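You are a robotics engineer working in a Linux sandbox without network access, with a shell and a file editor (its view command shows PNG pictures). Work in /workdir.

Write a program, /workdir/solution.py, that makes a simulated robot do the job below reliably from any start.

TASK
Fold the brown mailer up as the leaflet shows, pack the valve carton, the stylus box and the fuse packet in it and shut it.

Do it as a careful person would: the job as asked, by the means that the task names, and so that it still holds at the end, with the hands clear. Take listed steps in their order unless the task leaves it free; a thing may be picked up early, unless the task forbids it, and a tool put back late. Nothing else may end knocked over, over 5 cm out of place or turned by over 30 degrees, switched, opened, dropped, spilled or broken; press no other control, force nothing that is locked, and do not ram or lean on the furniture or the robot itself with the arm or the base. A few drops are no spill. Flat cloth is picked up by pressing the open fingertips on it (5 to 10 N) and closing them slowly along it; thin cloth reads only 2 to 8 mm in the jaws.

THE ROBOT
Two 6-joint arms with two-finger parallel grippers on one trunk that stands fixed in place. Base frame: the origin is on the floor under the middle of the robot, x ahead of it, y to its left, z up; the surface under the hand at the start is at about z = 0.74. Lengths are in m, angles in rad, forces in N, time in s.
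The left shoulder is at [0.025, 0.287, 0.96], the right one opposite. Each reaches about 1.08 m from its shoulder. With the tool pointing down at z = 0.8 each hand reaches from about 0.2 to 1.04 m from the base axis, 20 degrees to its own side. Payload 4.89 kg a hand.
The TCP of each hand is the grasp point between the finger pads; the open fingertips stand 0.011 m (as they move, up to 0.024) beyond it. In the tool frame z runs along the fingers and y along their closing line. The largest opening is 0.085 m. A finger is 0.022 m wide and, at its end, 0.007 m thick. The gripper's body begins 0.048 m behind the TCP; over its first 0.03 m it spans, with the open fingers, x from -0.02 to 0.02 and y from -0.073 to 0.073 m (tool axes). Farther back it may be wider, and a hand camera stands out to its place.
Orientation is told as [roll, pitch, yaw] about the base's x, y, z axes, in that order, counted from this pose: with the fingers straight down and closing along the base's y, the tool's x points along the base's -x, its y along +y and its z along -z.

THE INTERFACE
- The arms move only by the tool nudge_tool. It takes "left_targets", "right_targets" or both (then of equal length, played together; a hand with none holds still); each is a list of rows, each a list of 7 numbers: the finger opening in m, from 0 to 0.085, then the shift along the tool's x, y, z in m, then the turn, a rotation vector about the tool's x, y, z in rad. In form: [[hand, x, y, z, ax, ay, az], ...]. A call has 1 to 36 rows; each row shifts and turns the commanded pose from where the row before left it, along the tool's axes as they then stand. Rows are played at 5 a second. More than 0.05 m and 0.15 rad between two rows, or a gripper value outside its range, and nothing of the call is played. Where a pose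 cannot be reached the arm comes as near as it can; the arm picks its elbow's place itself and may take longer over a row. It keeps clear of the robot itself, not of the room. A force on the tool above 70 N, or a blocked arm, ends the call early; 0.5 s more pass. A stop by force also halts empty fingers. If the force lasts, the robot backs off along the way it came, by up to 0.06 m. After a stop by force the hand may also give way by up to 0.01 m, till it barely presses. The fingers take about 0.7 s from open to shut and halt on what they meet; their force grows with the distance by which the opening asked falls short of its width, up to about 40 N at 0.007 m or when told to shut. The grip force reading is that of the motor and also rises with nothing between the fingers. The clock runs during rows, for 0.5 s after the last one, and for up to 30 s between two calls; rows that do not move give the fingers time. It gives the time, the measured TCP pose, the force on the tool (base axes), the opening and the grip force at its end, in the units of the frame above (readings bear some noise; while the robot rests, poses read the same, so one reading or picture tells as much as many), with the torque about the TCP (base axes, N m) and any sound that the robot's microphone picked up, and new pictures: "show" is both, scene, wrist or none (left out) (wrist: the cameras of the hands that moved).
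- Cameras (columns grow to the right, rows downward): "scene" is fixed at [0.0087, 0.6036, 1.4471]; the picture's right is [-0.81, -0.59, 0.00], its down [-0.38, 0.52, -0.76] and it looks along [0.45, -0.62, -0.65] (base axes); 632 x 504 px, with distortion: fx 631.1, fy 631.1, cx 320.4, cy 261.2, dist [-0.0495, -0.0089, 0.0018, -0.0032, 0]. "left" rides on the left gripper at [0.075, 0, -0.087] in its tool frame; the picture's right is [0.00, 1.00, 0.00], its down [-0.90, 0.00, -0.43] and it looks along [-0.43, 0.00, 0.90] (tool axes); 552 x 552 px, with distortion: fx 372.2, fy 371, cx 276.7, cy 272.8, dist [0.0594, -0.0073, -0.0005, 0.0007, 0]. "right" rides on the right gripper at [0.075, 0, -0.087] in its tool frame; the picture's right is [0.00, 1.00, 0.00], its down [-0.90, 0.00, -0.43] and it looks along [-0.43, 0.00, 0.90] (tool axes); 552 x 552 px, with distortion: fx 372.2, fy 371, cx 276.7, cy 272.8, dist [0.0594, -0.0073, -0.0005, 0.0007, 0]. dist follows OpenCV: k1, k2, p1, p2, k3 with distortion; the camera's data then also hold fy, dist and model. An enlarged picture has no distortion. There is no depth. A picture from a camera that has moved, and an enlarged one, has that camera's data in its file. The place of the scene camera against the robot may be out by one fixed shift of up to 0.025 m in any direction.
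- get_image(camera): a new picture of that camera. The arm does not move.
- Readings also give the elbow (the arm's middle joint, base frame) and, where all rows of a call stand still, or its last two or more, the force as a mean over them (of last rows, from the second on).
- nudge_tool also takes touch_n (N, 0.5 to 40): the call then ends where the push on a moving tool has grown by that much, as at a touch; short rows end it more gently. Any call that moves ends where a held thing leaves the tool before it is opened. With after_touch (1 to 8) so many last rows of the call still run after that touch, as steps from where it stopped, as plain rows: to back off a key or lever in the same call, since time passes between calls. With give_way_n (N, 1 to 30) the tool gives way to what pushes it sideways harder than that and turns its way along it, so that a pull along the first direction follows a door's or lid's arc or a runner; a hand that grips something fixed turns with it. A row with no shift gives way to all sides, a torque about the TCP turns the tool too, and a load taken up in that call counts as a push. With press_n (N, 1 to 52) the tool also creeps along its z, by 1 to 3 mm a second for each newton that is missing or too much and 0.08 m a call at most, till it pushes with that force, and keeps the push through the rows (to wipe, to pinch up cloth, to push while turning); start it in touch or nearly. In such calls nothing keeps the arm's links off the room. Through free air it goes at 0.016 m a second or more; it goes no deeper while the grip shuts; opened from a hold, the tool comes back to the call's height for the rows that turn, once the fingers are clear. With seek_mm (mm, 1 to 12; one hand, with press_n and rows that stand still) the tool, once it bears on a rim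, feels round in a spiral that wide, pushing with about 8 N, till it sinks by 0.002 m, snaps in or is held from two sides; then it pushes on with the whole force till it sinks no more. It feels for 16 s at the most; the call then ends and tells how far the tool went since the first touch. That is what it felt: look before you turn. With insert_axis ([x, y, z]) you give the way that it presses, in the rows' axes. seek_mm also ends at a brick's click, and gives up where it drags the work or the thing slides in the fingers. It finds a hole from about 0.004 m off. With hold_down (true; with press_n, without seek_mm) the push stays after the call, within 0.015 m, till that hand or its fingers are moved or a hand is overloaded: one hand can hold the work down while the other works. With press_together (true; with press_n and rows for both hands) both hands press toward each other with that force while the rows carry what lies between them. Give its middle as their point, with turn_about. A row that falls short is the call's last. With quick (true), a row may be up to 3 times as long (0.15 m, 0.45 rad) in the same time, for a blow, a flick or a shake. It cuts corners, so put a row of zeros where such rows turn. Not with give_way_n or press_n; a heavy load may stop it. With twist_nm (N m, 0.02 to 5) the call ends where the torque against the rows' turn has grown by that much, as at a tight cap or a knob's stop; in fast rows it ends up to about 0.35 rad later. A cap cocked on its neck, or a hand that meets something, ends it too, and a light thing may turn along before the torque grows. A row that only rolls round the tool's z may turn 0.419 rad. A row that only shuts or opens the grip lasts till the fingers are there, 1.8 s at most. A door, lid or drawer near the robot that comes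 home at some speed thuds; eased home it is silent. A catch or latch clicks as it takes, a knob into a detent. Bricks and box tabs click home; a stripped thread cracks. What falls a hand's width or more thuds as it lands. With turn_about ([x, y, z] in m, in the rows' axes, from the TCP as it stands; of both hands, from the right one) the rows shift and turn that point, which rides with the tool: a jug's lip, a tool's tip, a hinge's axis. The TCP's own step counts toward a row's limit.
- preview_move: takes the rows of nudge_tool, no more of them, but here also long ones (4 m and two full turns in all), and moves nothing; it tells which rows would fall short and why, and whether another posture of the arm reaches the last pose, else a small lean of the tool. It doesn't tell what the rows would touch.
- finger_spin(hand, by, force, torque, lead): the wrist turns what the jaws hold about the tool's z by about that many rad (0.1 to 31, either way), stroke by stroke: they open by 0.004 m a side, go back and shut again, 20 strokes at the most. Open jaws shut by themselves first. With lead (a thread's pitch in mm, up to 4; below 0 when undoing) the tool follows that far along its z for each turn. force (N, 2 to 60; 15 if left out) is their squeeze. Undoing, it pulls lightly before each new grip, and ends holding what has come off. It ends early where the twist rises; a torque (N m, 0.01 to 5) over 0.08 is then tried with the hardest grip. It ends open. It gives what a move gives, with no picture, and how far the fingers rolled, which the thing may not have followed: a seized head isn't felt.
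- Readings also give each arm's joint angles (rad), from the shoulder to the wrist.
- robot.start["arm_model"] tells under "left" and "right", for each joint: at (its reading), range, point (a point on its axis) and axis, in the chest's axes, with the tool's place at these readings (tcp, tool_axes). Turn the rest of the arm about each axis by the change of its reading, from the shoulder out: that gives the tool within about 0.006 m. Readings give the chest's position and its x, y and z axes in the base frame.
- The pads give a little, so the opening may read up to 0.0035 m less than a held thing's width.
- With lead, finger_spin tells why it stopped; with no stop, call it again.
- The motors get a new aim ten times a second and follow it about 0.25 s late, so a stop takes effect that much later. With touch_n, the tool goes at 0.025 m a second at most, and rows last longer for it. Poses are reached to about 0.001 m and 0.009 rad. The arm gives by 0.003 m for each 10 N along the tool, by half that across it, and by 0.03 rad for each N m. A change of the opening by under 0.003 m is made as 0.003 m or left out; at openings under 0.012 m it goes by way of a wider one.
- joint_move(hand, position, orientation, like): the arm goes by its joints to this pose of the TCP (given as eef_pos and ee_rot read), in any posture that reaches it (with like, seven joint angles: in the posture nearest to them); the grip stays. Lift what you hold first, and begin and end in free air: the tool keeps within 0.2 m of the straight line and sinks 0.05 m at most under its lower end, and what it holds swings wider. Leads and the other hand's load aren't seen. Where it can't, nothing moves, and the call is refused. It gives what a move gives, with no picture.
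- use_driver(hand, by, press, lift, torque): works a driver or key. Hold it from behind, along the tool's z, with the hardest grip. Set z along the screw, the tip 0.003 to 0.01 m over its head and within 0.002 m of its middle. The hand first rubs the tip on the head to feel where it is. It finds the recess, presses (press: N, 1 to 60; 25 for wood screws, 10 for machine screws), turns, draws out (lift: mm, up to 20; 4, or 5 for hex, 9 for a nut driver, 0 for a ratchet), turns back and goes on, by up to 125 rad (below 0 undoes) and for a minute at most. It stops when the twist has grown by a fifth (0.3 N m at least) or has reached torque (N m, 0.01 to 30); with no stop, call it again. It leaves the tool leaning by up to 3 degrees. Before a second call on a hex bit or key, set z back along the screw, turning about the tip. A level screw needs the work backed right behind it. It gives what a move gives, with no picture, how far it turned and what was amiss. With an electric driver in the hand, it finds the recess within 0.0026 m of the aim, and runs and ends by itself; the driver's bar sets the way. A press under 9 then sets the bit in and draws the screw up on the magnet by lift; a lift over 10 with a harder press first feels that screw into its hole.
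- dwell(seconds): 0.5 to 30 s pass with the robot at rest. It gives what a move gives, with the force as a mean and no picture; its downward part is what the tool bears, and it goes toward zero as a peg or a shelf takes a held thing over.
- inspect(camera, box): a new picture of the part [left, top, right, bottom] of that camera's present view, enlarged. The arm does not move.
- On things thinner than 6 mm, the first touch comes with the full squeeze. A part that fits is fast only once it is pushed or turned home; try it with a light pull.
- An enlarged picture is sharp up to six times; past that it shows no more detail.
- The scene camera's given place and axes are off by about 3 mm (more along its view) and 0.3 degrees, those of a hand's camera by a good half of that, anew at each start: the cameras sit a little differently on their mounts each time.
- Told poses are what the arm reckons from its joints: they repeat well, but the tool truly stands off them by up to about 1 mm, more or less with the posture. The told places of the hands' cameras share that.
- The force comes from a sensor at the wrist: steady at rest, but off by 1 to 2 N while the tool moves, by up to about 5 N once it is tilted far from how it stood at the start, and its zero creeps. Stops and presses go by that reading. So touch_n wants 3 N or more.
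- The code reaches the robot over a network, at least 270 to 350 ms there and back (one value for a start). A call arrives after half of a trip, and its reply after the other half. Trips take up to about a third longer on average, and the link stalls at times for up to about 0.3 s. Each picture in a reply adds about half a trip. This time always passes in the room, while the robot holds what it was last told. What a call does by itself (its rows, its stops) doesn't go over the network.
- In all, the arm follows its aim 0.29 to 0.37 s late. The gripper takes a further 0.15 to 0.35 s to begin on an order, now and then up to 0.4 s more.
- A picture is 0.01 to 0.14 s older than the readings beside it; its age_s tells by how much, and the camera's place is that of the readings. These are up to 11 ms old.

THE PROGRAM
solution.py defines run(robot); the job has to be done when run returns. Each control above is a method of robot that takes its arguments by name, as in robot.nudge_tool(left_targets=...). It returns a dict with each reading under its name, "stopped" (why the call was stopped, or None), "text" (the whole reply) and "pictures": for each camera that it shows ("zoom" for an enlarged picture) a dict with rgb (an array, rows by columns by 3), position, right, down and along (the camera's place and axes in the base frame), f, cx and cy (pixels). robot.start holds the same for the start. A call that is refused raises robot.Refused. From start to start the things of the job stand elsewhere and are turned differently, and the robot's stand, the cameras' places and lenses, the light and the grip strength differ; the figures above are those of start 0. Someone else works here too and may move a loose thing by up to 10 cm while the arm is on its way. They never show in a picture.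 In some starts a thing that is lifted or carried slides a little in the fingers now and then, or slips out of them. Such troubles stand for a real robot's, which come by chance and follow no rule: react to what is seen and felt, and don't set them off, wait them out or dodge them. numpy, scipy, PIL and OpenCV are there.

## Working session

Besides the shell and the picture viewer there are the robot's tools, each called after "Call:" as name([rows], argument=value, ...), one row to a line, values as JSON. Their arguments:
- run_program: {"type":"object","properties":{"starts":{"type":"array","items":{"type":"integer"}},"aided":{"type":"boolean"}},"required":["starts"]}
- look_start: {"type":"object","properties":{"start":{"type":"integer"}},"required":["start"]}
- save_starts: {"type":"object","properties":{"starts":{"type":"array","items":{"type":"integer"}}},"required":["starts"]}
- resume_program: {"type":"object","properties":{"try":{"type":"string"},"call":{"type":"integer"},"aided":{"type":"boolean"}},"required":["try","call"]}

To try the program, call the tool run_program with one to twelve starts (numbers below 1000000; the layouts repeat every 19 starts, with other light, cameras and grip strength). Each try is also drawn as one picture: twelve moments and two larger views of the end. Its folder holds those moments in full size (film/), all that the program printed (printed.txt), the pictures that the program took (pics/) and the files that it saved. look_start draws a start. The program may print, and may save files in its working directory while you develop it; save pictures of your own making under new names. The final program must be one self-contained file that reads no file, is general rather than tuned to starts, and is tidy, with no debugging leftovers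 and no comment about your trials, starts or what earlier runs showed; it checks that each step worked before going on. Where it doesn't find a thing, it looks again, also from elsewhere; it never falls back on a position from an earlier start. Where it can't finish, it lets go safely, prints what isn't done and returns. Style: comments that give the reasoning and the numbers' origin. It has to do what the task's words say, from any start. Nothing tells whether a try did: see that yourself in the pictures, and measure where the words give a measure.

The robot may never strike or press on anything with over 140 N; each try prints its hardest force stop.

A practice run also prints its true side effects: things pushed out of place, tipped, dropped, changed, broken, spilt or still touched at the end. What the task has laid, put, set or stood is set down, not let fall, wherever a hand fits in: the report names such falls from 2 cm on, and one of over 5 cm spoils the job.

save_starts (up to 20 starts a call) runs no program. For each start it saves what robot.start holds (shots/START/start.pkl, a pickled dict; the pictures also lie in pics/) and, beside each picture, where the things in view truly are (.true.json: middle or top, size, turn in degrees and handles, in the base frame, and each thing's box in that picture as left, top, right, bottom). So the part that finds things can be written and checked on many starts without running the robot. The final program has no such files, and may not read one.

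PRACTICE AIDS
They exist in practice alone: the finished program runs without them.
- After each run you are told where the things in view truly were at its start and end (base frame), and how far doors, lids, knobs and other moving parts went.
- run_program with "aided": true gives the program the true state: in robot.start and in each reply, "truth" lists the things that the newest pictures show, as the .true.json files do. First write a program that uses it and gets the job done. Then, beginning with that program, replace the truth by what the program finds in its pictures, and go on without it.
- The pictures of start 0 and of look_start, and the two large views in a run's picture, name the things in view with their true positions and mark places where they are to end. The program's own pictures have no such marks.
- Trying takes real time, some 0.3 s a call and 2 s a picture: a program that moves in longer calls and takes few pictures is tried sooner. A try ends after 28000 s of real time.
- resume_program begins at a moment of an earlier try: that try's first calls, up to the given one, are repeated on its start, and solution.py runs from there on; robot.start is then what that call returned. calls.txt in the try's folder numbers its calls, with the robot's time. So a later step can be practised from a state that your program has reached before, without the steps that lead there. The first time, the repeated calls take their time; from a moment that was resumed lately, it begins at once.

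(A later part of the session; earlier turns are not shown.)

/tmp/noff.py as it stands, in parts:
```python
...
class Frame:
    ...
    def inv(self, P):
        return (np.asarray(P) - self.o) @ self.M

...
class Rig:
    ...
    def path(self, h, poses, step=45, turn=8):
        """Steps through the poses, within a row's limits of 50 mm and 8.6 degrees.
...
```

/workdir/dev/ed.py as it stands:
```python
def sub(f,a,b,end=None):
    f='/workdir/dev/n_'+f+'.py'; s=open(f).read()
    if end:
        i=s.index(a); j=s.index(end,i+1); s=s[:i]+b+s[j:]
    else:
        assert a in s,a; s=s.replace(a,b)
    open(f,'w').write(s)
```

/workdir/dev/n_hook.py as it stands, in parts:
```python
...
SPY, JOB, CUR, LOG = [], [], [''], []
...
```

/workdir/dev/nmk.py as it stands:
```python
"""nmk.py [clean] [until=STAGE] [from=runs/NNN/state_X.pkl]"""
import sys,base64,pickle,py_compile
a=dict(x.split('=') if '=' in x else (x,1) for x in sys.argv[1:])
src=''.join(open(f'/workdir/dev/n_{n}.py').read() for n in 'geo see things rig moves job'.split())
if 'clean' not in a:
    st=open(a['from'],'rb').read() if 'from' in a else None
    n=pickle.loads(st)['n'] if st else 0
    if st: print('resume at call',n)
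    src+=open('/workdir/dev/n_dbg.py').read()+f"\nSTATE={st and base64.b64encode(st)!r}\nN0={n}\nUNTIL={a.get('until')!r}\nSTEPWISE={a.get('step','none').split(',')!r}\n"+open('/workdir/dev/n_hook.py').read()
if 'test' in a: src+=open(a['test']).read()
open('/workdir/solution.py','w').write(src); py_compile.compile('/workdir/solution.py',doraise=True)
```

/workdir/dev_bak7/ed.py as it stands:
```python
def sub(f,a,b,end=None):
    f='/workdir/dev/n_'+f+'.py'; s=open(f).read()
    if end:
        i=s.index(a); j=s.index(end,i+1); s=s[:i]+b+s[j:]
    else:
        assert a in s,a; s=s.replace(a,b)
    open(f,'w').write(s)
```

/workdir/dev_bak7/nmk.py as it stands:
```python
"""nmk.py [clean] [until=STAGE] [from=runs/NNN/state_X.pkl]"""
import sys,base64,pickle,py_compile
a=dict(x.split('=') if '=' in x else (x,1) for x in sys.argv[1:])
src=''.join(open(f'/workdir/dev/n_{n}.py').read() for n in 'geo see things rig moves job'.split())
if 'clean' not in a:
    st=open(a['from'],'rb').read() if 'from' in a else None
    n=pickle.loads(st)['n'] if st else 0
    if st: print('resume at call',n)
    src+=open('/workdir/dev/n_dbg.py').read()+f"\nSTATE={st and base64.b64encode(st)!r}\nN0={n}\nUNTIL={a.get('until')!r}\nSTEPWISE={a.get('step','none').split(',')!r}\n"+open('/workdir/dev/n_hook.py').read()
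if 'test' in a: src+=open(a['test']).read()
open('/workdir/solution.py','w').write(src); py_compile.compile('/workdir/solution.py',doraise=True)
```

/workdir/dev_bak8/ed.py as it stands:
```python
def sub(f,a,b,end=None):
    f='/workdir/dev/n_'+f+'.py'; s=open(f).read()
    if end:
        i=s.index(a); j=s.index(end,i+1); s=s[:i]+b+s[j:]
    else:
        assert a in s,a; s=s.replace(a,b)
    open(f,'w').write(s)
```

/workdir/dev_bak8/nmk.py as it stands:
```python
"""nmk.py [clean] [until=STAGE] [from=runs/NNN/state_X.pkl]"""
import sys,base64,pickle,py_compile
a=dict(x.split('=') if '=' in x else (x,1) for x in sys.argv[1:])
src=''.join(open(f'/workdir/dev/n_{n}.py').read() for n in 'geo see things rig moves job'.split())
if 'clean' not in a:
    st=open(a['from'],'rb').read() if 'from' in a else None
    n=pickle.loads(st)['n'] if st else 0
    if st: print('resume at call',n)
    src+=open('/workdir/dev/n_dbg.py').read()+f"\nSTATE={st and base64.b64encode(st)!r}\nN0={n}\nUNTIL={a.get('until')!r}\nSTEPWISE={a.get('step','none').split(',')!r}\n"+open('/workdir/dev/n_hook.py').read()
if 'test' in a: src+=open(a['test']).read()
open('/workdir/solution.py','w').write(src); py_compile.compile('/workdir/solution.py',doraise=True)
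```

Call:
run_program(starts=[1011,1015,1012,1013,1016,1019,1002], aided=true)

```text
start 1011: the program ran to its end; ended at 1259 s after 357 calls; force stops 0; side effects: none; picture: runs/066_start1011/film.png
truly, at the start (base frame, m): brown mailer middle [0.371, -0.028, 0.741], turned -90.0 degrees; valve carton middle [0.309, 0.236, 0.752], turned -150.0 degrees; brown mailer inside top [0.375, -0.028, 0.743], turned -90.0 degrees; stylus box middle [0.472, -0.216, 0.749], turned -80.0 degrees; fuse packet middle [0.468, -0.345, 0.748], turned -43.0 degrees; brown mailer left lid wing middle [0.531, 0.069, 0.741], turned to 0.0 degrees (shut 90.0, open 0.0); mailer leaflet middle [0.73, -0.149, 0.873], turned -93.0 degrees; brown mailer right lid wing middle [0.529, -0.128, 0.741], turned to 0.0 degrees (shut 90.0, open 0.0); brown mailer left back ear middle [0.451, 0.079, 0.741], turned to 0.0 degrees (shut 90.0, open 0.0); brown mailer tuck flap middle [0.605, -0.03, 0.741], turned to -0.0 degrees (shut 90.0, open 0.0); brown mailer right back ear middle [0.449, -0.136, 0.741], turned to 0.0 degrees (shut 90.0, open 0.0); brown mailer right inner wall middle [0.369, -0.209, 0.741], turned to -0.0 degrees (shut 90.0, open 0.0); brown mailer lid middle [0.53, -0.03, 0.741], turned to -0.0 degrees (shut 90.0, open 0.0); brown mailer right wall top middle [0.369, -0.178, 0.741], turned to -0.0 degrees (shut 90.0, open 0.0); brown mailer right outer wall middle [0.37, -0.146, 0.741], turned to -0.0 degrees (shut 90.0, open 0.0); brown mailer back wall middle [0.451, -0.029, 0.741], turned to -0.0 degrees (shut 90.0, open 0.0)
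truly, at the end (base frame, m): brown mailer left wall top middle [0.47, 0.086, 0.799], turned to 93.2 degrees (shut 90.0, open 0.0); brown mailer right wall top middle [0.476, -0.084, 0.799], turned to 94.4 degrees (shut 90.0, open 0.0); brown mailer left outer wall middle [0.47, 0.089, 0.771], turned to 89.5 degrees (shut 90.0, open 0.0); brown mailer left lid wing middle [0.471, 0.077, 0.776], turned to 92.1 degrees (shut 90.0, open 0.0); brown mailer left inner wall middle [0.47, 0.082, 0.771], turned to 86.1 degrees (shut 90.0, open 0.0); brown mailer right outer wall middle [0.476, -0.088, 0.771], turned to 89.5 degrees (shut 90.0, open 0.0); brown mailer right lid wing middle [0.476, -0.075, 0.776], turned to 92.0 degrees (shut 90.0, open 0.0); brown mailer right inner wall middle [0.475, -0.08, 0.771], turned to 84.9 degrees (shut 90.0, open 0.0); brown mailer lid middle [0.473, 0.001, 0.797], turned to 91.4 degrees (shut 90.0, open 0.0); mailer leaflet middle [0.73, -0.149, 0.873], turned -93.0 degrees; brown mailer front wall middle [0.421, -0.001, 0.77], turned to 89.2 degrees (shut 90.0, open 0.0); brown mailer tuck flap middle [0.424, -0.001, 0.769], turned to 88.2 degrees (shut 90.0, open 0.0); brown mailer back wall middle [0.524, 0.003, 0.771], turned to 91.2 degrees (shut 90.0, open 0.0)
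truly, parts that move: brown mailer left lid wing turns from 90 (shut) to 0 (open) degrees: 0 at the start, -1.4 to 172 on the way, 92.1 at the end; brown mailer right lid wing turns from 90 (shut) to 0 (open) degrees: 0 at the start, 0 to 172 on the way, 92 at the end; brown mailer left back ear turns from 90 (shut) to 0 (open) degrees: 0 at the start, -33.7 to 163.5 on the way, 89.5 at the end; brown mailer tuck flap turns from 90 (shut) to 0 (open) degrees: -0 at the start, -5.1 to 112.5 on the way, 88.2 at the end; brown mailer right back ear turns from 90 (shut) to 0 (open) degrees: 0 at the start, -33.7 to 162.9 on the way, 89.5 at the end; brown mailer right inner wall turns from 90 (shut) to 0 (open) degrees: -0 at the start, -0 to 101.6 on the way, 84.9 at the end; brown mailer lid turns from 90 (shut) to 0 (open) degrees: -0 at the start, -9.2 to 91.4 on the way, 91.4 at the end; brown mailer right wall top turns from 90 (shut) to 0 (open) degrees: -0 at the start, -0 to 99.4 on the way, 94.4 at the end
done 355

start 1015: the program ran to its end; ended at 1279 s after 372 calls; force stops 1, the hardest at 70 N; side effects: none; picture: runs/066_start1015/film.png
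truly, at the start (base frame, m): brown mailer middle [0.41, -0.042, 0.741], turned -118.0 degrees; valve carton middle [0.431, 0.241, 0.752], turned 107.0 degrees; brown mailer inside top [0.413, -0.044, 0.743], turned -118.0 degrees; stylus box middle [0.494, -0.285, 0.749], turned 174.0 degrees; fuse packet middle [0.347, -0.292, 0.748], turned -100.0 degrees; brown mailer left inner wall middle [0.496, 0.117, 0.741], turned to -0.0 degrees (shut 90.0, open 0.0); brown mailer left wall top middle [0.481, 0.089, 0.741], turned to -0.0 degrees (shut 90.0, open 0.0); brown mailer left back ear middle [0.53, 0.015, 0.741], turned to 0.0 degrees (shut 90.0, open 0.0); brown mailer left outer wall middle [0.466, 0.061, 0.741], turned to -0.0 degrees (shut 90.0, open 0.0); brown mailer left lid wing middle [0.597, -0.032, 0.741], turned to 0.0 degrees (shut 90.0, open 0.0); brown mailer right lid wing middle [0.504, -0.205, 0.741], turned to 0.0 degrees (shut 90.0, open 0.0); brown mailer tuck flap middle [0.616, -0.154, 0.741], turned to -0.0 degrees (shut 90.0, open 0.0); brown mailer left front ear middle [0.391, 0.09, 0.741], turned to -0.0 degrees (shut 90.0, open 0.0); brown mailer right back ear middle [0.429, -0.175, 0.741], turned to 0.0 degrees (shut 90.0, open 0.0); brown mailer back wall middle [0.481, -0.081, 0.741], turned to -0.0 degrees (shut 90.0, open 0.0); brown mailer lid middle [0.55, -0.118, 0.741], turned to -0.0 degrees (shut 90.0, open 0.0)
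truly, at the end (base frame, m): brown mailer middle [0.48, 0.005, 0.741], turned -88.0 degrees; brown mailer left wall top middle [0.477, 0.09, 0.799], turned to 92.2 degrees (shut 90.0, open 0.0); brown mailer right wall top middle [0.482, -0.081, 0.799], turned to 93.8 degrees (shut 90.0, open 0.0); brown mailer left outer wall middle [0.477, 0.093, 0.771], turned to 89.5 degrees (shut 90.0, open 0.0); brown mailer left lid wing middle [0.479, 0.081, 0.776], turned to 91.7 degrees (shut 90.0, open 0.0); brown mailer left inner wall middle [0.477, 0.086, 0.771], turned to 87.1 degrees (shut 90.0, open 0.0); brown mailer right outer wall middle [0.482, -0.084, 0.771], turned to 89.5 degrees (shut 90.0, open 0.0); brown mailer right lid wing middle [0.483, -0.072, 0.776], turned to 91.4 degrees (shut 90.0, open 0.0); brown mailer right inner wall middle [0.482, -0.077, 0.771], turned to 85.4 degrees (shut 90.0, open 0.0); brown mailer lid middle [0.48, 0.005, 0.797], turned to 91.4 degrees (shut 90.0, open 0.0); brown mailer front wall middle [0.428, 0.003, 0.77], turned to 89.2 degrees (shut 90.0, open 0.0); brown mailer tuck flap middle [0.431, 0.003, 0.769], turned to 88.2 degrees (shut 90.0, open 0.0); brown mailer back wall middle [0.531, 0.006, 0.771], turned to 91.2 degrees (shut 90.0, open 0.0); mailer leaflet middle [0.782, -0.124, 0.873], turned -76.0 degrees
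truly, parts that move: brown mailer left inner wall turns from 90 (shut) to 0 (open) degrees: -0 at the start, -0 to 109.9 on the way, 87.1 at the end; brown mailer left wall top turns from 90 (shut) to 0 (open) degrees: -0 at the start, -1.1 to 98.2 on the way, 92.2 at the end; brown mailer left back ear turns from 90 (shut) to 0 (open) degrees: 0 at the start, -31.4 to 165.2 on the way, 89.5 at the end; brown mailer left outer wall turns from 90 (shut) to 0 (open) degrees: -0 at the start, -0.1 to 90.5 on the way, 89.5 at the end; brown mailer left lid wing turns from 90 (shut) to 0 (open) degrees: 0 at the start, -1.5 to 172 on the way, 91.7 at the end; brown mailer right lid wing turns from 90 (shut) to 0 (open) degrees: 0 at the start, 0 to 172 on the way, 91.4 at the end; brown mailer tuck flap turns from 90 (shut) to 0 (open) degrees: -0 at the start, -3.1 to 113.4 on the way, 88.2 at the end; brown mailer left front ear turns from 90 (shut) to 0 (open) degrees: -0 at the start, -20.8 to 162 on the way, 89.4 at the end
done 370

start 1012: the program ran to its end; ended at 1245 s after 350 calls; force stops 0; side effects: none; picture: runs/066_start1012/film.png
truly, at the start (base frame, m): brown mailer middle [0.346, -0.015, 0.741], turned -84.0 degrees; valve carton middle [0.424, 0.218, 0.752], turned 57.0 degrees; brown mailer inside top [0.35, -0.015, 0.743], turned -84.0 degrees; stylus box middle [0.361, -0.328, 0.749], turned 78.0 degrees; fuse packet middle [0.45, -0.29, 0.748], turned -85.0 degrees; brown mailer left lid wing middle [0.495, 0.099, 0.741], turned to 0.0 degrees (shut 90.0, open 0.0); brown mailer tuck flap middle [0.58, 0.01, 0.741], turned to -0.0 degrees (shut 90.0, open 0.0); brown mailer lid middle [0.505, 0.002, 0.741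], turned to -0.0 degrees (shut 90.0, open 0.0); mailer leaflet middle [0.755, -0.018, 0.873], turned -80.0 degrees; brown mailer left back ear middle [0.413, 0.1, 0.741], turned to 0.0 degrees (shut 90.0, open 0.0); brown mailer back wall middle [0.426, -0.007, 0.741], turned to -0.0 degrees (shut 90.0, open 0.0); brown mailer right lid wing middle [0.515, -0.096, 0.741], turned to 0.0 degrees (shut 90.0, open 0.0); brown mailer left outer wall middle [0.334, 0.102, 0.741], turned to -0.0 degrees (shut 90.0, open 0.0); brown mailer left wall top middle [0.33, 0.134, 0.741], turned to -0.0 degrees (shut 90.0, open 0.0); brown mailer right back ear middle [0.436, -0.114, 0.741], turned to 0.0 degrees (shut 90.0, open 0.0); brown mailer left inner wall middle [0.327, 0.165, 0.741], turned to -0.0 degrees (shut 90.0, open 0.0)
truly, at the end (base frame, m): brown mailer middle [0.474, 0.003, 0.741], turned -88.0 degrees; brown mailer left wall top middle [0.471, 0.088, 0.799], turned to 93.7 degrees (shut 90.0, open 0.0); brown mailer right wall top middle [0.477, -0.082, 0.799], turned to 93.7 degrees (shut 90.0, open 0.0); brown mailer left outer wall middle [0.471, 0.091, 0.771], turned to 89.5 degrees (shut 90.0, open 0.0); brown mailer left lid wing middle [0.472, 0.079, 0.776], turned to 92.0 degrees (shut 90.0, open 0.0); brown mailer right outer wall middle [0.477, -0.086, 0.771], turned to 89.5 degrees (shut 90.0, open 0.0); brown mailer right lid wing middle [0.478, -0.073, 0.776], turned to 92.0 degrees (shut 90.0, open 0.0); brown mailer right inner wall middle [0.477, -0.079, 0.771], turned to 85.5 degrees (shut 90.0, open 0.0); brown mailer lid middle [0.474, 0.003, 0.797], turned to 91.4 degrees (shut 90.0, open 0.0); brown mailer front wall middle [0.422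, 0.001, 0.77], turned to 89.2 degrees (shut 90.0, open 0.0); brown mailer back wall middle [0.525, 0.005, 0.771], turned to 91.2 degrees (shut 90.0, open 0.0)
truly, parts that move: brown mailer left lid wing turns from 90 (shut) to 0 (open) degrees: 0 at the start, -1.4 to 172 on the way, 92 at the end; brown mailer tuck flap turns from 90 (shut) to 0 (open) degrees: -0 at the start, -0 to 114.3 on the way, 88.1 at the end; brown mailer lid turns from 90 (shut) to 0 (open) degrees: -0 at the start, -9.3 to 91.4 on the way, 91.4 at the end; brown mailer left back ear turns from 90 (shut) to 0 (open) degrees: 0 at the start, -35.2 to 161.2 on the way, 89.5 at the end; brown mailer back wall turns from 90 (shut) to 0 (open) degrees: -0 at the start, -0 to 149.8 on the way, 91.2 at the end; brown mailer right lid wing turns from 90 (shut) to 0 (open) degrees: 0 at the start, 0 to 172 on the way, 92 at the end; brown mailer left outer wall turns from 90 (shut) to 0 (open) degrees: -0 at the start, -0.1 to 90.5 on the way, 89.5 at the end; brown mailer left wall top turns from 90 (shut) to 0 (open) degrees: -0 at the start, -1.2 to 98.1 on the way, 93.7 at the end
done 348

start 1013: the program ran to its end; ended at 1261 s after 352 calls; force stops 0; side effects: none; picture: runs/066_start1013/film.png
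truly, at the start (base frame, m): brown mailer middle [0.418, -0.046, 0.741], turned -60.0 degrees; valve carton middle [0.46, 0.251, 0.752], turned 29.0 degrees; brown mailer inside top [0.421, -0.044, 0.743], turned -60.0 degrees; stylus box middle [0.654, -0.255, 0.749], turned -68.0 degrees; fuse packet middle [0.574, -0.282, 0.748], turned -100.0 degrees; brown mailer right inner wall middle [0.509, -0.203, 0.741], turned to -0.0 degrees (shut 90.0, open 0.0); brown mailer right wall top middle [0.493, -0.176, 0.741], turned to -0.0 degrees (shut 90.0, open 0.0); brown mailer right outer wall middle [0.477, -0.148, 0.741], turned to -0.0 degrees (shut 90.0, open 0.0); mailer leaflet middle [0.791, 0.068, 0.873], turned -82.0 degrees; brown mailer right front ear middle [0.403, -0.179, 0.741], turned to -0.0 degrees (shut 90.0, open 0.0); brown mailer tuck flap middle [0.621, 0.071, 0.741], turned to -0.0 degrees (shut 90.0, open 0.0); brown mailer left lid wing middle [0.507, 0.119, 0.741], turned to 0.0 degrees (shut 90.0, open 0.0); brown mailer right back ear middle [0.54, -0.1, 0.741], turned to 0.0 degrees (shut 90.0, open 0.0); brown mailer lid middle [0.556, 0.034, 0.741], turned to -0.0 degrees (shut 90.0, open 0.0); brown mailer left back ear middle [0.432, 0.086, 0.741], turned to 0.0 degrees (shut 90.0, open 0.0); brown mailer back wall middle [0.488, -0.006, 0.741], turned to -0.0 degrees (shut 90.0, open 0.0)
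truly, at the end (base frame, m): brown mailer middle [0.475, 0.0, 0.741], turned -87.0 degrees; brown mailer left wall top middle [0.471, 0.085, 0.799], turned to 93.5 degrees (shut 90.0, open 0.0); brown mailer right wall top middle [0.479, -0.085, 0.799], turned to 92.7 degrees (shut 90.0, open 0.0); brown mailer left outer wall middle [0.471, 0.088, 0.771], turned to 89.5 degrees (shut 90.0, open 0.0); brown mailer left lid wing middle [0.473, 0.076, 0.776], turned to 91.7 degrees (shut 90.0, open 0.0); brown mailer right outer wall middle [0.479, -0.089, 0.771], turned to 89.5 degrees (shut 90.0, open 0.0); brown mailer right lid wing middle [0.48, -0.076, 0.776], turned to 92.0 degrees (shut 90.0, open 0.0); brown mailer right inner wall middle [0.479, -0.081, 0.771], turned to 86.6 degrees (shut 90.0, open 0.0); brown mailer lid middle [0.476, 0.0, 0.797], turned to 91.4 degrees (shut 90.0, open 0.0); brown mailer front wall middle [0.423, -0.002, 0.77], turned to 89.2 degrees (shut 90.0, open 0.0); brown mailer tuck flap middle [0.426, -0.002, 0.769], turned to 88.1 degrees (shut 90.0, open 0.0); brown mailer back wall middle [0.526, 0.002, 0.771], turned to 91.1 degrees (shut 90.0, open 0.0)
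truly, parts that move: brown mailer right inner wall turns from 90 (shut) to 0 (open) degrees: -0 at the start, -0 to 106.8 on the way, 86.6 at the end; brown mailer right wall top turns from 90 (shut) to 0 (open) degrees: -0 at the start, -0 to 98.4 on the way, 92.7 at the end; brown mailer right outer wall turns from 90 (shut) to 0 (open) degrees: -0 at the start, -0 to 90.5 on the way, 89.5 at the end; brown mailer right front ear turns from 90 (shut) to 0 (open) degrees: -0 at the start, -24.5 to 153.2 on the way, 89.4 at the end; brown mailer tuck flap turns from 90 (shut) to 0 (open) degrees: -0 at the start, -2.2 to 111.5 on the way, 88.1 at the end; brown mailer left lid wing turns from 90 (shut) to 0 (open) degrees: 0 at the start, -1.5 to 172 on the way, 91.7 at the end; brown mailer right back ear turns from 90 (shut) to 0 (open) degrees: 0 at the start, -27.9 to 163.7 on the way, 89.5 at the end; brown mailer lid turns from 90 (shut) to 0 (open) degrees: -0 at the start, -9.5 to 91.4 on the way, 91.4 at the end
done 350

start 1016: the program ran to its end; ended at 1302 s after 378 calls; force stops 1, the hardest at 70 N; side effects: none; picture: runs/066_start1016/film.png
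truly, at the start (base frame, m): brown mailer middle [0.605, 0.038, 0.741], turned -126.0 degrees; valve carton middle [0.763, 0.253, 0.752], turned -176.0 degrees; brown mailer inside top [0.608, 0.036, 0.743], turned -126.0 degrees; stylus box middle [0.845, -0.245, 0.749], turned -2.0 degrees; fuse packet middle [0.65, -0.273, 0.748], turned -12.0 degrees; brown mailer left front ear middle [0.603, 0.172, 0.741], turned to -0.0 degrees (shut 90.0, open 0.0); brown mailer left outer wall middle [0.673, 0.134, 0.741], turned to -0.0 degrees (shut 90.0, open 0.0); brown mailer left wall top middle [0.692, 0.16, 0.741], turned to -0.0 degrees (shut 90.0, open 0.0); brown mailer left inner wall middle [0.71, 0.186, 0.741], turned to -0.0 degrees (shut 90.0, open 0.0); brown mailer front wall middle [0.539, 0.085, 0.741], turned to 0.0 degrees (shut 90.0, open 0.0); brown mailer right inner wall middle [0.499, -0.109, 0.741], turned to -0.0 degrees (shut 90.0, open 0.0); brown mailer left back ear middle [0.731, 0.079, 0.741], turned to 0.0 degrees (shut 90.0, open 0.0); brown mailer right wall top middle [0.517, -0.084, 0.741], turned to -0.0 degrees (shut 90.0, open 0.0); brown mailer right back ear middle [0.606, -0.095, 0.741], turned to 0.0 degrees (shut 90.0, open 0.0); brown mailer right outer wall middle [0.536, -0.057, 0.741], turned to -0.0 degrees (shut 90.0, open 0.0); brown mailer back wall middle [0.67, -0.009, 0.741], turned to -0.0 degrees (shut 90.0, open 0.0)
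truly, at the end (base frame, m): brown mailer middle [0.618, 0.003, 0.741], turned -89.0 degrees; brown mailer left wall top middle [0.617, 0.088, 0.799], turned to 92.6 degrees (shut 90.0, open 0.0); brown mailer right wall top middle [0.619, -0.082, 0.799], turned to 92.4 degrees (shut 90.0, open 0.0); brown mailer left outer wall middle [0.617, 0.092, 0.771], turned to 89.5 degrees (shut 90.0, open 0.0); brown mailer right front ear middle [0.589, -0.082, 0.769], turned to 89.4 degrees (shut 90.0, open 0.0); brown mailer left lid wing middle [0.618, 0.08, 0.776], turned to 91.8 degrees (shut 90.0, open 0.0); brown mailer left inner wall middle [0.617, 0.085, 0.771], turned to 86.7 degrees (shut 90.0, open 0.0); brown mailer right outer wall middle [0.619, -0.085, 0.771], turned to 89.5 degrees (shut 90.0, open 0.0); brown mailer right lid wing middle [0.62, -0.073, 0.776], turned to 91.0 degrees (shut 90.0, open 0.0); brown mailer right inner wall middle [0.619, -0.078, 0.771], turned to 86.9 degrees (shut 90.0, open 0.0); brown mailer front wall middle [0.566, 0.003, 0.77], turned to 89.2 degrees (shut 90.0, open 0.0); brown mailer lid middle [0.618, 0.003, 0.797], turned to 91.4 degrees (shut 90.0, open 0.0); brown mailer tuck flap middle [0.569, 0.003, 0.769], turned to 88.2 degrees (shut 90.0, open 0.0)
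truly, parts that move: brown mailer left front ear turns from 90 (shut) to 0 (open) degrees: -0 at the start, -16.4 to 163.6 on the way, 89.4 at the end; brown mailer left outer wall turns from 90 (shut) to 0 (open) degrees: -0 at the start, -0.1 to 90.5 on the way, 89.5 at the end; brown mailer left wall top turns from 90 (shut) to 0 (open) degrees: -0 at the start, -1.2 to 97.6 on the way, 92.6 at the end; brown mailer left inner wall turns from 90 (shut) to 0 (open) degrees: -0 at the start, -0 to 109.3 on the way, 86.7 at the end; brown mailer front wall turns from 90 (shut) to 0 (open) degrees: 0 at the start, 0 to 143.8 on the way, 89.2 at the end; brown mailer right inner wall turns from 90 (shut) to 0 (open) degrees: -0 at the start, -0 to 109.5 on the way, 86.9 at the end; brown mailer left back ear turns from 90 (shut) to 0 (open) degrees: 0 at the start, -30.4 to 162.6 on the way, 89.5 at the end; brown mailer right wall top turns from 90 (shut) to 0 (open) degrees: -0 at the start, -0 to 98.4 on the way, 92.4 at the end
done 376

start 1019: the program ran to its end; ended at 1294 s after 374 calls; force stops 1, the hardest at 70 N; side effects: none; picture: runs/066_start1019/film.png
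truly, at the start (base frame, m): brown mailer middle [0.411, -0.024, 0.741], turned -92.0 degrees; valve carton middle [0.623, 0.198, 0.752], turned 164.0 degrees; brown mailer inside top [0.415, -0.024, 0.743], turned -92.0 degrees; stylus box middle [0.527, -0.221, 0.749], turned -169.0 degrees; fuse packet middle [0.425, -0.3, 0.748], turned 42.0 degrees; brown mailer right inner wall middle [0.405, -0.206, 0.741], turned to -0.0 degrees (shut 90.0, open 0.0); brown mailer right back ear middle [0.486, -0.135, 0.741], turned to 0.0 degrees (shut 90.0, open 0.0); brown mailer left lid wing middle [0.575, 0.068, 0.741], turned to 0.0 degrees (shut 90.0, open 0.0); brown mailer right wall top middle [0.406, -0.174, 0.741], turned to -0.0 degrees (shut 90.0, open 0.0); brown mailer right lid wing middle [0.567, -0.128, 0.741], turned to 0.0 degrees (shut 90.0, open 0.0); brown mailer right outer wall middle [0.407, -0.142, 0.741], turned to -0.0 degrees (shut 90.0, open 0.0); brown mailer left back ear middle [0.494, 0.08, 0.741], turned to 0.0 degrees (shut 90.0, open 0.0); mailer leaflet middle [0.827, 0.032, 0.873], turned -82.0 degrees; brown mailer left inner wall middle [0.418, 0.157, 0.741], turned to -0.0 degrees (shut 90.0, open 0.0); brown mailer left wall top middle [0.417, 0.125, 0.741], turned to -0.0 degrees (shut 90.0, open 0.0); brown mailer lid middle [0.571, -0.03, 0.741], turned to -0.0 degrees (shut 90.0, open 0.0)
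truly, at the end (base frame, m): brown mailer middle [0.477, 0.001, 0.741], turned -88.0 degrees; brown mailer left wall top middle [0.474, 0.086, 0.799], turned to 93.4 degrees (shut 90.0, open 0.0); brown mailer right wall top middle [0.481, -0.084, 0.799], turned to 94.0 degrees (shut 90.0, open 0.0); brown mailer left outer wall middle [0.474, 0.089, 0.771], turned to 89.5 degrees (shut 90.0, open 0.0); brown mailer left lid wing middle [0.475, 0.077, 0.776], turned to 93.7 degrees (shut 90.0, open 0.0); brown mailer right outer wall middle [0.481, -0.087, 0.771], turned to 89.5 degrees (shut 90.0, open 0.0); brown mailer right lid wing middle [0.482, -0.075, 0.776], turned to 91.7 degrees (shut 90.0, open 0.0); brown mailer right inner wall middle [0.481, -0.08, 0.771], turned to 85.3 degrees (shut 90.0, open 0.0); brown mailer lid middle [0.478, 0.001, 0.797], turned to 91.4 degrees (shut 90.0, open 0.0); brown mailer front wall middle [0.426, -0.001, 0.77], turned to 89.2 degrees (shut 90.0, open 0.0); brown mailer back wall middle [0.528, 0.003, 0.771], turned to 91.2 degrees (shut 90.0, open 0.0)
truly, parts that move: brown mailer right inner wall turns from 90 (shut) to 0 (open) degrees: -0 at the start, -0 to 100.2 on the way, 85.3 at the end; brown mailer right back ear turns from 90 (shut) to 0 (open) degrees: 0 at the start, -39.2 to 157.1 on the way, 89.5 at the end; brown mailer left lid wing turns from 90 (shut) to 0 (open) degrees: 0 at the start, -1.4 to 172 on the way, 93.7 at the end; brown mailer right wall top turns from 90 (shut) to 0 (open) degrees: -0 at the start, -0 to 98.3 on the way, 94 at the end; brown mailer right lid wing turns from 90 (shut) to 0 (open) degrees: 0 at the start, 0 to 172 on the way, 91.7 at the end; brown mailer right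 outer wall turns from 90 (shut) to 0 (open) degrees: -0 at the start, -0 to 90.4 on the way, 89.5 at the end; brown mailer left back ear turns from 90 (shut) to 0 (open) degrees: 0 at the start, -39.2 to 162.8 on the way, 89.5 at the end; brown mailer left inner wall turns from 90 (shut) to 0 (open) degrees: -0 at the start, -0 to 100 on the way, 85.8 at the end
done 372

start 1002: the program ran to its end; ended at 1200 s after 345 calls; force stops 0; side effects: none; picture: runs/066_start1002/film.png
truly, at the start (base frame, m): brown mailer middle [0.417, -0.084, 0.741], turned -115.0 degrees; valve carton middle [0.636, 0.332, 0.752], turned 72.0 degrees; brown mailer inside top [0.421, -0.086, 0.743], turned -115.0 degrees; stylus box middle [0.504, -0.334, 0.749], turned -114.0 degrees; fuse packet middle [0.578, -0.347, 0.748], turned -54.0 degrees; brown mailer left inner wall middle [0.494, 0.08, 0.741], turned to -0.0 degrees (shut 90.0, open 0.0); brown mailer left wall top middle [0.48, 0.052, 0.741], turned to -0.0 degrees (shut 90.0, open 0.0); brown mailer left outer wall middle [0.467, 0.023, 0.741], turned to -0.0 degrees (shut 90.0, open 0.0); brown mailer left back ear middle [0.534, -0.02, 0.741], turned to 0.0 degrees (shut 90.0, open 0.0); brown mailer left front ear middle [0.391, 0.047, 0.741], turned to -0.0 degrees (shut 90.0, open 0.0); brown mailer right lid wing middle [0.521, -0.24, 0.741], turned to 0.0 degrees (shut 90.0, open 0.0); brown mailer left lid wing middle [0.603, -0.062, 0.741], turned to 0.0 degrees (shut 90.0, open 0.0); brown mailer right back ear middle [0.444, -0.215, 0.741], turned to 0.0 degrees (shut 90.0, open 0.0); brown mailer tuck flap middle [0.63, -0.183, 0.741], turned to -0.0 degrees (shut 90.0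, open 0.0); brown mailer lid middle [0.562, -0.151, 0.741], turned to -0.0 degrees (shut 90.0, open 0.0); brown mailer back wall middle [0.49, -0.118, 0.741], turned to -0.0 degrees (shut 90.0, open 0.0)
truly, at the end (base frame, m): brown mailer middle [0.477, 0.003, 0.741], turned -89.0 degrees; brown mailer left wall top middle [0.476, 0.088, 0.799], turned to 93.1 degrees (shut 90.0, open 0.0); brown mailer right wall top middle [0.478, -0.082, 0.799], turned to 94.0 degrees (shut 90.0, open 0.0); brown mailer left outer wall middle [0.476, 0.091, 0.771], turned to 89.5 degrees (shut 90.0, open 0.0); brown mailer left lid wing middle [0.477, 0.079, 0.776], turned to 91.9 degrees (shut 90.0, open 0.0); brown mailer left inner wall middle [0.476, 0.084, 0.771], turned to 86.2 degrees (shut 90.0, open 0.0); brown mailer right outer wall middle [0.478, -0.086, 0.771], turned to 89.5 degrees (shut 90.0, open 0.0); brown mailer right lid wing middle [0.478, -0.073, 0.776], turned to 92.0 degrees (shut 90.0, open 0.0); brown mailer right inner wall middle [0.478, -0.079, 0.771], turned to 85.2 degrees (shut 90.0, open 0.0); brown mailer lid middle [0.477, 0.003, 0.797], turned to 91.4 degrees (shut 90.0, open 0.0); brown mailer front wall middle [0.425, 0.002, 0.77], turned to 89.2 degrees (shut 90.0, open 0.0); brown mailer tuck flap middle [0.428, 0.002, 0.769], turned to 88.2 degrees (shut 90.0, open 0.0); brown mailer back wall middle [0.527, 0.003, 0.771], turned to 91.2 degrees (shut 90.0, open 0.0)
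truly, parts that move: brown mailer left inner wall turns from 90 (shut) to 0 (open) degrees: -0 at the start, -0 to 107.4 on the way, 86.2 at the end; brown mailer left wall top turns from 90 (shut) to 0 (open) degrees: -0 at the start, -1.1 to 98.3 on the way, 93.1 at the end; brown mailer left outer wall turns from 90 (shut) to 0 (open) degrees: -0 at the start, -0.6 to 90.5 on the way, 89.5 at the end; brown mailer left back ear turns from 90 (shut) to 0 (open) degrees: 0 at the start, -28.8 to 166.1 on the way, 89.5 at the end; brown mailer left front ear turns from 90 (shut) to 0 (open) degrees: -0 at the start, -23.6 to 160.9 on the way, 89.4 at the end; brown mailer right lid wing turns from 90 (shut) to 0 (open) degrees: 0 at the start, 0 to 172 on the way, 92 at the end; brown mailer left lid wing turns from 90 (shut) to 0 (open) degrees: 0 at the start, -1.5 to 172 on the way, 91.9 at the end; brown mailer right back ear turns from 90 (shut) to 0 (open) degrees: 0 at the start, -28.8 to 161.8 on the way, 89.5 at the end
done 343
```

```bash
cd /workdir; grep -H "STOP\|STUCK\|REACH\|LEANT\|CARRY\|JUMP\|UNSOUND\|thud" runs/066_*/log.txt | cut -c10-220; echo; grep -H "STOP" runs/05[5-9]_*/log.txt runs/06[0-3]_*/log.txt | cut -c6-160; for f in runs/066_*/stop_*.txt; do echo "== $f"; grep -i "stop\|force\|eef_pos\|elbow\|back" $f | cut -c1-260; n=${f##*_}; n=${n%.txt}; grep -B4 -A1 "^\[$n\]" $(dirname $f)/trace.txt | cut -c1-130; done
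```

```text
start1015/log.txt:[115] STOP stopped in row 2 (left hand): the force on the tool passed its limit at 70 N (the readings are from after the 
start1015/log.txt:[115] STUCK preload stopped in row 2 (left hand): the force on the too
start1015/log.txt:[115] STUCK prise_front stopped in row 2 (left hand): the force on the too
start1016/log.txt:[109] STOP stopped in row 2 (left hand): the force on the tool passed its limit at 70 N (the readings are from after the 
start1016/log.txt:[109] STUCK preload stopped in row 2 (left hand): the force on the too
start1016/log.txt:[109] STUCK prise_front stopped in row 2 (left hand): the force on the too
start1016/log.txt:[314]   JUMP fuse  [0.652, -0.392, 0.749] [0.622, -0.235, 0.748]
start1016/log.txt:[314] CARRY stopped in row 10 (right hand): the held thing left the tool; the commanded pose is now the measured one
start1019/log.txt:[32]   JUMP stylu [0.527, -0.221, 0.749] [0.579, -0.301, 0.749]
start1019/log.txt:[118] STOP stopped in row 2 (left hand): the force on the tool passed its limit at 70 N (the readings are from after the 
start1019/log.txt:[118] STUCK preload stopped in row 2 (left hand): the force on the too
start1019/log.txt:[118] STUCK prise_front stopped in row 2 (left hand): the force on the too

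056_start46/log.txt:[101] STOP stopped in row 17 (right hand): the force on the tool passed its limit at 70 N (the readings are from after th
057_start47/log.txt:[108] STOP stopped in row 6 (left hand): the force on the tool passed its limit at 70 N (the readings are from after the 
057_start51/log.txt:[57] STOP stopped in row 11 (right hand): the force on the tool passed its limit at 70 N (the readings are from after th
057_start53/log.txt:[57] STOP stopped in row 11 (left hand): the force on the tool passed its limit at 70 N (the readings are from after the
059_start71/log.txt:[57] STOP stopped in row 18 (right hand): the force on the tool passed its limit at 70 N (the readings are from after th
059_start73/log.txt:[47] STOP stopped in row 12 (right hand): the arm was blocked (forearm on something outside); the commanded pose is now 
059_start73/log.txt:[53] STOP stopped in row 3 (right hand): the arm was blocked; the commanded pose is now the measured one
062_start73/log.txt:[107] STOP stopped in row 6 (left hand): the force on the tool passed its limit at 70 N (the readings are from after the 
063_start91/log.txt:[54] STOP stopped in row 16 (left hand): the force on the tool passed its limit at 70 N (the readings are from after the
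063_start91/log.txt:[65] STOP stopped in row 16 (right hand): the force on the tool passed its limit at 70 N (the readings are from after th
== runs/066_start1015/stop_115.txt
left_eef_pos: [0.439, 0.0415, 0.7684]
left_ft_force: [0.0, 3.0, 2.0]
left_finger_force: 27.7
left_elbow: [0.2781, 0.3599, 1.3199]
right_eef_pos: [0.3422, 0.0227, 0.7641]
right_ft_force: [-0.2, 0.1, 0.5]
right_finger_force: 30.4
right_elbow: [0.2, -0.2868, 1.3391]
stops so far: 1, the hardest at 70 N
stopped in row 2 (left hand): the force on the tool passed its limit at 70 N (the readings are from after the stop); the commanded pose is now the measured one
[111] prise_front r [110.3, -121.4, 174.5] F[-1  0  0] w0 Lbe=-16 b=82 |-1.2,-1.6,+0.4
[112] prise_front r [-20.1, -128.8, 52.2] F[0 0 0] w0 Lbe=-16 b=82 |-1.2,-1.6,+0.4
[113] prise_front r [-19.8, -129.6, 24.1] F[0 0 0] w0 Lbe=-16 b=82 |-1.2,-1.8,+0.3
[114] prise_front r [-19.6, -119.4, 24.1] F[ -1 -12   4] w0 Lbe=-16 b=82 |-1.2,-2.0,+0.3
[115] prise_front r [-19.5, -117.3, 24.1] F[0 0 0] w0 Lbe=-16 b=82 |-1.0,-4.9,-0.3
[116] prise_front r [154.3, -14.8, 356.6] F[ 0  0 -1] w85 Lbe=-16 b=82 |-1.2,-6.7,-0.2
== runs/066_start1016/stop_109.txt
left_eef_pos: [0.5794, 0.0389, 0.7686]
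left_ft_force: [0.2, -0.6, 2.3]
left_finger_force: 15.3
left_elbow: [0.3221, 0.364, 1.29]
right_eef_pos: [0.4815, 0.0242, 0.7636]
right_ft_force: [-0.1, -0.2, -0.1]
right_finger_force: 18.7
right_elbow: [0.2601, -0.284, 1.3101]
stops so far: 1, the hardest at 70 N
stopped in row 2 (left hand): the force on the tool passed its limit at 70 N (the readings are from after the stop); the commanded pose is now the measured one
[105] prise_front r [109.6, -119.4, 173.7] F[1 1 0] w0 Lbe=-15 b=88 |+1.4,-2.5,+0.1
[106] prise_front r [-20.0, -127.7, 50.6] F[1 1 0] w0 Lbe=-15 b=88 |+1.4,-2.6,+0.2
[107] prise_front r [-19.5, -128.1, 23.9] F[0 1 0] w0 Lbe=-15 b=88 |+1.4,-2.7,+0.2
[108] prise_front r [-20.3, -118.4, 23.6] F[ 1 -9  3] w0 Lbe=-15 b=88 |+1.3,-2.8,+0.3
[109] prise_front r [-21.1, -116.3, 23.6] F[0 0 0] w0 Lbe=-15 b=88 |+1.4,-6.2,-0.1
[110] prise_front r [153.9, -13.8, 357.2] F[1 2 1] w85 Lbe=-15 b=87 |+1.2,-7.6,-0.4
== runs/066_start1019/stop_118.txt
left_eef_pos: [0.4419, 0.0356, 0.7682]
left_ft_force: [1.1, 2.8, 4.9]
left_finger_force: 10.7
left_elbow: [0.2801, 0.357, 1.3181]
right_eef_pos: [0.3436, 0.0171, 0.764]
right_ft_force: [-0.2, 0.0, 0.9]
right_finger_force: 16.0
right_elbow: [0.201, -0.29, 1.3399]
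stops so far: 1, the hardest at 70 N
stopped in row 2 (left hand): the force on the tool passed its limit at 70 N (the readings are from after the stop); the commanded pose is now the measured one
[114] prise_front r [109.8, -119.8, 173.7] F[0 1 1] w0 Lbe=-20 b=88 |+3.2,-0.2,+0.0
[115] prise_front r [-20.4, -127.6, 51.1] F[0 0 1] w0 Lbe=-20 b=88 |+3.2,-0.2,+0.0
[116] prise_front r [-19.7, -127.6, 24.1] F[0 0 1] w0 Lbe=-20 b=88 |+3.2,-0.3,+0.2
[117] prise_front r [-19.9, -119.7, 24.0] F[  0 -13   5] w0 Lbe=-20 b=88 |+3.2,-0.6,+0.2
[118] prise_front r [-19.2, -118.3, 24.0] F[0 0 1] w0 Lbe=-20 b=87 |+3.5,-3.5,-0.5
[119] prise_front r [153.1, -13.6, 357.0] F[0 0 0] w85 Lbe=-20 b=87 |+3.1,-4.7,-0.2
```

```bash
cd /workdir; python - <<'E'
import sys; sys.path.insert(0,'dev')
from ed import sub
sub('hook',"""w{r[hs[0] + '_width'] * 1000:.0f} \"""","""w{r[hs[0] + '_width'] * 1000:.0f} \"
                        + (f"H{np.round(np.array(r[JOB[0].holder + '_ft_force']) @ F.M).astype(int)}{np.round(F.inv(np.array(r[JOB[0].holder + '_eef_pos']) * 1000), 1).tolist()} " if JOB[0].holder else '')""")
E
python dev/nmk.py from=runs/066_start1015/state_raise_front.pkl until=raise_front
```

```text
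resume at call 103
```

Call:
resume_program(try="runs/066_start1015", call=103, aided=true)

```text
start 1015: the program ran to its end; ended at 548 s after 37 calls; force stops 0; side effects: none; picture: runs/067_start1015/film.png
truly, at the start (base frame, m): brown mailer middle [0.41, -0.042, 0.741], turned -118.0 degrees; valve carton middle [0.431, 0.241, 0.752], turned 107.0 degrees; brown mailer inside top [0.413, -0.044, 0.743], turned -118.0 degrees; stylus box middle [0.494, -0.285, 0.749], turned 174.0 degrees; fuse packet middle [0.347, -0.292, 0.748], turned -100.0 degrees; brown mailer left inner wall middle [0.496, 0.117, 0.741], turned to -0.0 degrees (shut 90.0, open 0.0); brown mailer left wall top middle [0.481, 0.089, 0.741], turned to -0.0 degrees (shut 90.0, open 0.0); brown mailer left back ear middle [0.53, 0.015, 0.741], turned to 0.0 degrees (shut 90.0, open 0.0); brown mailer left outer wall middle [0.466, 0.061, 0.741], turned to -0.0 degrees (shut 90.0, open 0.0); brown mailer left lid wing middle [0.597, -0.032, 0.741], turned to 0.0 degrees (shut 90.0, open 0.0); brown mailer right lid wing middle [0.504, -0.205, 0.741], turned to 0.0 degrees (shut 90.0, open 0.0); brown mailer tuck flap middle [0.616, -0.154, 0.741], turned to -0.0 degrees (shut 90.0, open 0.0); brown mailer left front ear middle [0.391, 0.09, 0.741], turned to -0.0 degrees (shut 90.0, open 0.0); brown mailer right back ear middle [0.429, -0.175, 0.741], turned to 0.0 degrees (shut 90.0, open 0.0); brown mailer back wall middle [0.481, -0.081, 0.741], turned to -0.0 degrees (shut 90.0, open 0.0); brown mailer lid middle [0.55, -0.118, 0.741], turned to -0.0 degrees (shut 90.0, open 0.0)
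truly, at the end (base frame, m): brown mailer middle [0.467, 0.004, 0.742], turned -88.0 degrees; valve carton middle [0.433, 0.389, 0.752], turned 180.0 degrees; brown mailer inside top [0.471, 0.004, 0.743], turned -88.0 degrees; stylus box middle [0.501, -0.39, 0.749], turned 180.0 degrees; fuse packet middle [0.393, -0.391, 0.748], turned -180.0 degrees; brown mailer left lid wing middle [0.53, 0.103, 0.849], turned to 0.0 degrees (shut 90.0, open 0.0); brown mailer right lid wing middle [0.535, -0.093, 0.849], turned to 1.2 degrees (shut 90.0, open 0.0); brown mailer right inner wall middle [0.472, -0.178, 0.742], turned to -0.0 degrees (shut 90.0, open 0.0); brown mailer left inner wall middle [0.462, 0.185, 0.742], turned to 0.5 degrees (shut 90.0, open 0.0); brown mailer tuck flap middle [0.543, 0.006, 0.923], turned to 0.3 degrees (shut 90.0, open 0.0); brown mailer right front ear middle [0.414, -0.105, 0.769], turned to -9.3 degrees (shut 90.0, open 0.0); brown mailer right wall top middle [0.471, -0.146, 0.742], turned to 0.1 degrees (shut 90.0, open 0.0); brown mailer left front ear middle [0.408, 0.109, 0.769], turned to -9.3 degrees (shut 90.0, open 0.0); brown mailer left wall top middle [0.463, 0.153, 0.742], turned to -0.6 degrees (shut 90.0, open 0.0); brown mailer right back ear middle [0.531, -0.101, 0.768], turned to -15.5 degrees (shut 90.0, open 0.0); brown mailer left back ear middle [0.525, 0.112, 0.768], turned to -15.5 degrees (shut 90.0, open 0.0)
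truly, parts that move: brown mailer left inner wall turns from 90 (shut) to 0 (open) degrees: -0 at the start, -0 to 1.3 on the way, 0.5 at the end; brown mailer left wall top turns from 90 (shut) to 0 (open) degrees: -0 at the start, -1.1 to 0.1 on the way, -0.6 at the end; brown mailer left back ear turns from 90 (shut) to 0 (open) degrees: 0 at the start, -31.4 to 0.1 on the way, -15.5 at the end; brown mailer left outer wall turns from 90 (shut) to 0 (open) degrees: -0 at the start, -0.1 to 0.1 on the way, 0.1 at the end; brown mailer left lid wing turns from 90 (shut) to 0 (open) degrees: 0 at the start, 0 to 0 on the way, 0 at the end; brown mailer right lid wing turns from 90 (shut) to 0 (open) degrees: 0 at the start, 0 to 2.5 on the way, 1.2 at the end; brown mailer tuck flap turns from 90 (shut) to 0 (open) degrees: -0 at the start, -3.1 to 0.4 on the way, 0.3 at the end; brown mailer left front ear turns from 90 (shut) to 0 (open) degrees: -0 at the start, -21.2 to 0.3 on the way, -9.3 at the end
done 136
```

```bash
cd /workdir; cut -c1-125 runs/067_start1015/trace.txt
```

```text
[104]  r [154.6, -16.0, 357.5] F[0 0 0] w85 Lbe=-16 Rbe=-16 |-1.5,-1.6,+0.2
[105] - l [-36.6, -22.6, 106.4] F[-2  1  1] w0 H[-2  1  1][-36.6, -22.6, 106.4] Lbe=-16 b=83 |-1.6,-1.8,+0.2
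[106] - r [154.7, -15.9, 357.5] F[0 0 0] w85 H[-2  1  1][-36.7, -22.4, 106.6] Lbe=-16 b=83 |-1.6,-1.8,+0.2
[107] land l [-36.9, -22.3, 96.4] F[-2  0  0] w0 H[-2  0  0][-36.9, -22.3, 96.4] Lbe=-16 b=83 |-1.7,-1.9,+0.2
[108] land l [-36.6, -22.0, 28.5] F[-1  1  1] w0 H[-1  1  1][-36.6, -22.0, 28.5] Lbe=-16 b=82 |-1.6,-1.8,+0.3
[109] land l [-36.9, -22.0, 27.5] F[-5 -5 37] w0 H[-5 -5 37][-36.9, -22.0, 27.5] Lbe=-16 b=82 |-1.6,-1.8,+0.3
[110] land r [154.4, -16.5, 357.7] F[0 0 0] w85 H[-5 -5 37][-36.9, -21.9, 27.5] Lbe=-16 b=82 |-1.6,-1.8,+0.3
[111] prise_front r [110.6, -121.1, 174.4] F[0 0 0] w0 H[-5 -5 36][-37.0, -22.1, 27.5] Lbe=-16 b=82 |-1.5,-1.6,+0.4
[112] prise_front r [-20.2, -128.8, 51.1] F[0 0 0] w0 H[-5 -5 37][-37.0, -22.0, 27.5] Lbe=-16 b=82 |-1.5,-1.6,+0.4
[113] prise_front r [-19.6, -129.3, 24.3] F[0 0 0] w0 H[-5 -5 36][-36.9, -22.0, 27.5] Lbe=-16 b=82 |-1.5,-1.7,+0.3
[114] prise_front r [-20.0, -118.9, 24.0] F[ -3 -12   2] w0 H[-2 -2 36][-36.9, -21.7, 27.5] Lbe=-16 b=82 |-1.7,-2.1,+0.2
[115] prise_front r [-20.0, -118.6, 24.1] F[ -1 -15   3] w0 H[-2 -1 35][-36.8, -21.5, 27.5] Lbe=-16 b=82 |-1.8,-2.5,+0.1
[116] prise_front r [-19.6, -96.8, 68.5] F[  2 -14  10] w0 H[-2  2 34][-36.8, -20.4, 27.6] Lbe=-16 b=82 f=50 |-1.8,-3.9,-0.1
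[117] prise_front r [-20.2, -137.2, 76.6] F[0 1 0] w0 H[-2  2 35][-36.9, -20.3, 27.6] Lbe=-16 b=82 f=21 |-1.8,-3.9,-0.0
[118] prise_front r [110.1, -119.8, 133.5] F[0 0 0] w0 H[-2  2 35][-36.9, -20.3, 27.6] Lbe=-16 b=82 f=21 |-1.8,-3.9,-0.0
[119] prise_front r [154.2, -13.1, 356.5] F[-1  0  0] w85 H[-1  1 35][-36.9, -20.3, 27.6] Lbe=-16 b=82 f=21 |-1.8,-3.9,-0.0
[120] - l [-36.2, -24.2, 39.5] F[-2  0 -1] w0 H[-2  0 -1][-36.2, -24.2, 39.5] Lbe=-16 b=82 f=21 |-1.1,-1.4,+0.2
[121] - l [-36.5, -24.4, 149.3] F[-2  0 -1] w0 H[-2  0 -1][-36.5, -24.4, 149.3] Lbe=-16 b=82 f=21 |-1.1,-1.4,+0.2
[122] - l [-296.2, -16.0, 325.2] F[ 0 -1  0] w0 Rbe=-16 |-1.2,-1.3,+0.4
[123] - r [153.9, -14.7, 356.4] F[0 0 0] w85 Rbe=-16 |-1.2,-1.3,+0.4
[124] - l [-166.6, 0.2, 104.2] F[0 0 0] w50 H[0 0 0][-166.6, 0.2, 104.2] Lbe=-16 b=82 f=21 |-1.7,-1.5,+0.1
[125] - r [154.4, -13.7, 356.1] F[-1  0 -1] w85 H[0 0 1][-166.7, 0.3, 104.0] Lbe=-16 b=82 f=21 |-1.7,-1.5,+0.1
[126] land l [-166.8, 0.6, 94.4] F[-1  0  1] w50 H[-1  0  1][-166.8, 0.6, 94.4] Lbe=-16 b=82 f=21 |-1.7,-1.5,+0.1
[127] land l [-166.3, 0.3, 25.8] F[-1  0  1] w50 H[-1  0  1][-166.3, 0.3, 25.8] Lbe=-16 b=82 f=21 |-1.7,-1.5,+0.1
[128] land l [-166.0, 1.6, 24.4] F[ 3 -3 36] w53 H[ 3 -3 36][-166.0, 1.6, 24.4] Lbe=-16 b=82 f=21 |-1.7,-1.5,+0.1
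[129] land r [154.7, -14.6, 356.4] F[ 0  0 -1] w85 H[ 3 -3 36][-166.0, 1.6, 24.4] Lbe=-16 b=82 f=21 |-1.6,-1.6,+0.1
[130] bend_front r [111.0, -119.4, 173.6] F[-1  0  0] w0 H[ 3 -3 36][-166.1, 1.3, 24.4] Lbe=-16 b=82 f=21 |-1.7,-1.5,+0.1
[131] bend_front r [-41.7, -119.7, 29.7] F[ 0 -1  0] w0 H[ 3 -4 36][-166.1, 1.3, 24.4] Lbe=-16 b=82 f=21 |-1.8,-1.7,+0.1
[132] bend_front r [-39.2, -18.6, 57.3] F[ -1 -11  12] w0 H[ 2 -2 35][-166.2, 1.8, 24.5] Lbe=-16 Lfe=-8 Rfe=-8 b=82 f=142 |-1
[135] bend_front r [110.1, -118.9, 133.9] F[-1  0  0] w0 H[-1 -2 35][-166.4, 1.9, 24.3] Lbe=-16 Lfe=-9 Rfe=-9 b=82 f=87 |-1.4
[136] bend_front r [155.2, -14.8, 356.4] F[-1  0  0] w85 H[ 0 -2 35][-166.4, 1.9, 24.3] Lbe=-16 Lfe=-9 b=82 f=87 |-1.4,-5.7,-
[137] - l [-166.2, -1.5, 36.5] F[-1  0  0] w61 H[-1  0  0][-166.2, -1.5, 36.5] Lbe=-16 Lfe=-9 b=82 f=87 |-1.4,-1.3,+0.2
[138] - l [-167.4, -1.1, 149.0] F[-1  0  0] w61 H[-1  0  0][-167.4, -1.1, 149.0] Lbe=-16 Lfe=-9 b=82 f=87 |-1.4,-1.3,+0.2
[139] - l [-297.9, -15.0, 318.5] F[ 0 -1  0] w61 Lfe=-9 Rbe=-16 Rfe=-9 |-1.4,-1.2,+0.3
[140] - r [304.2, -33.4, 309.9] F[0 0 0] w85 Lbe=-16 Lfe=-9 Rbe=-16 Rfe=-9 |-1.4,-1.2,+0.3
```

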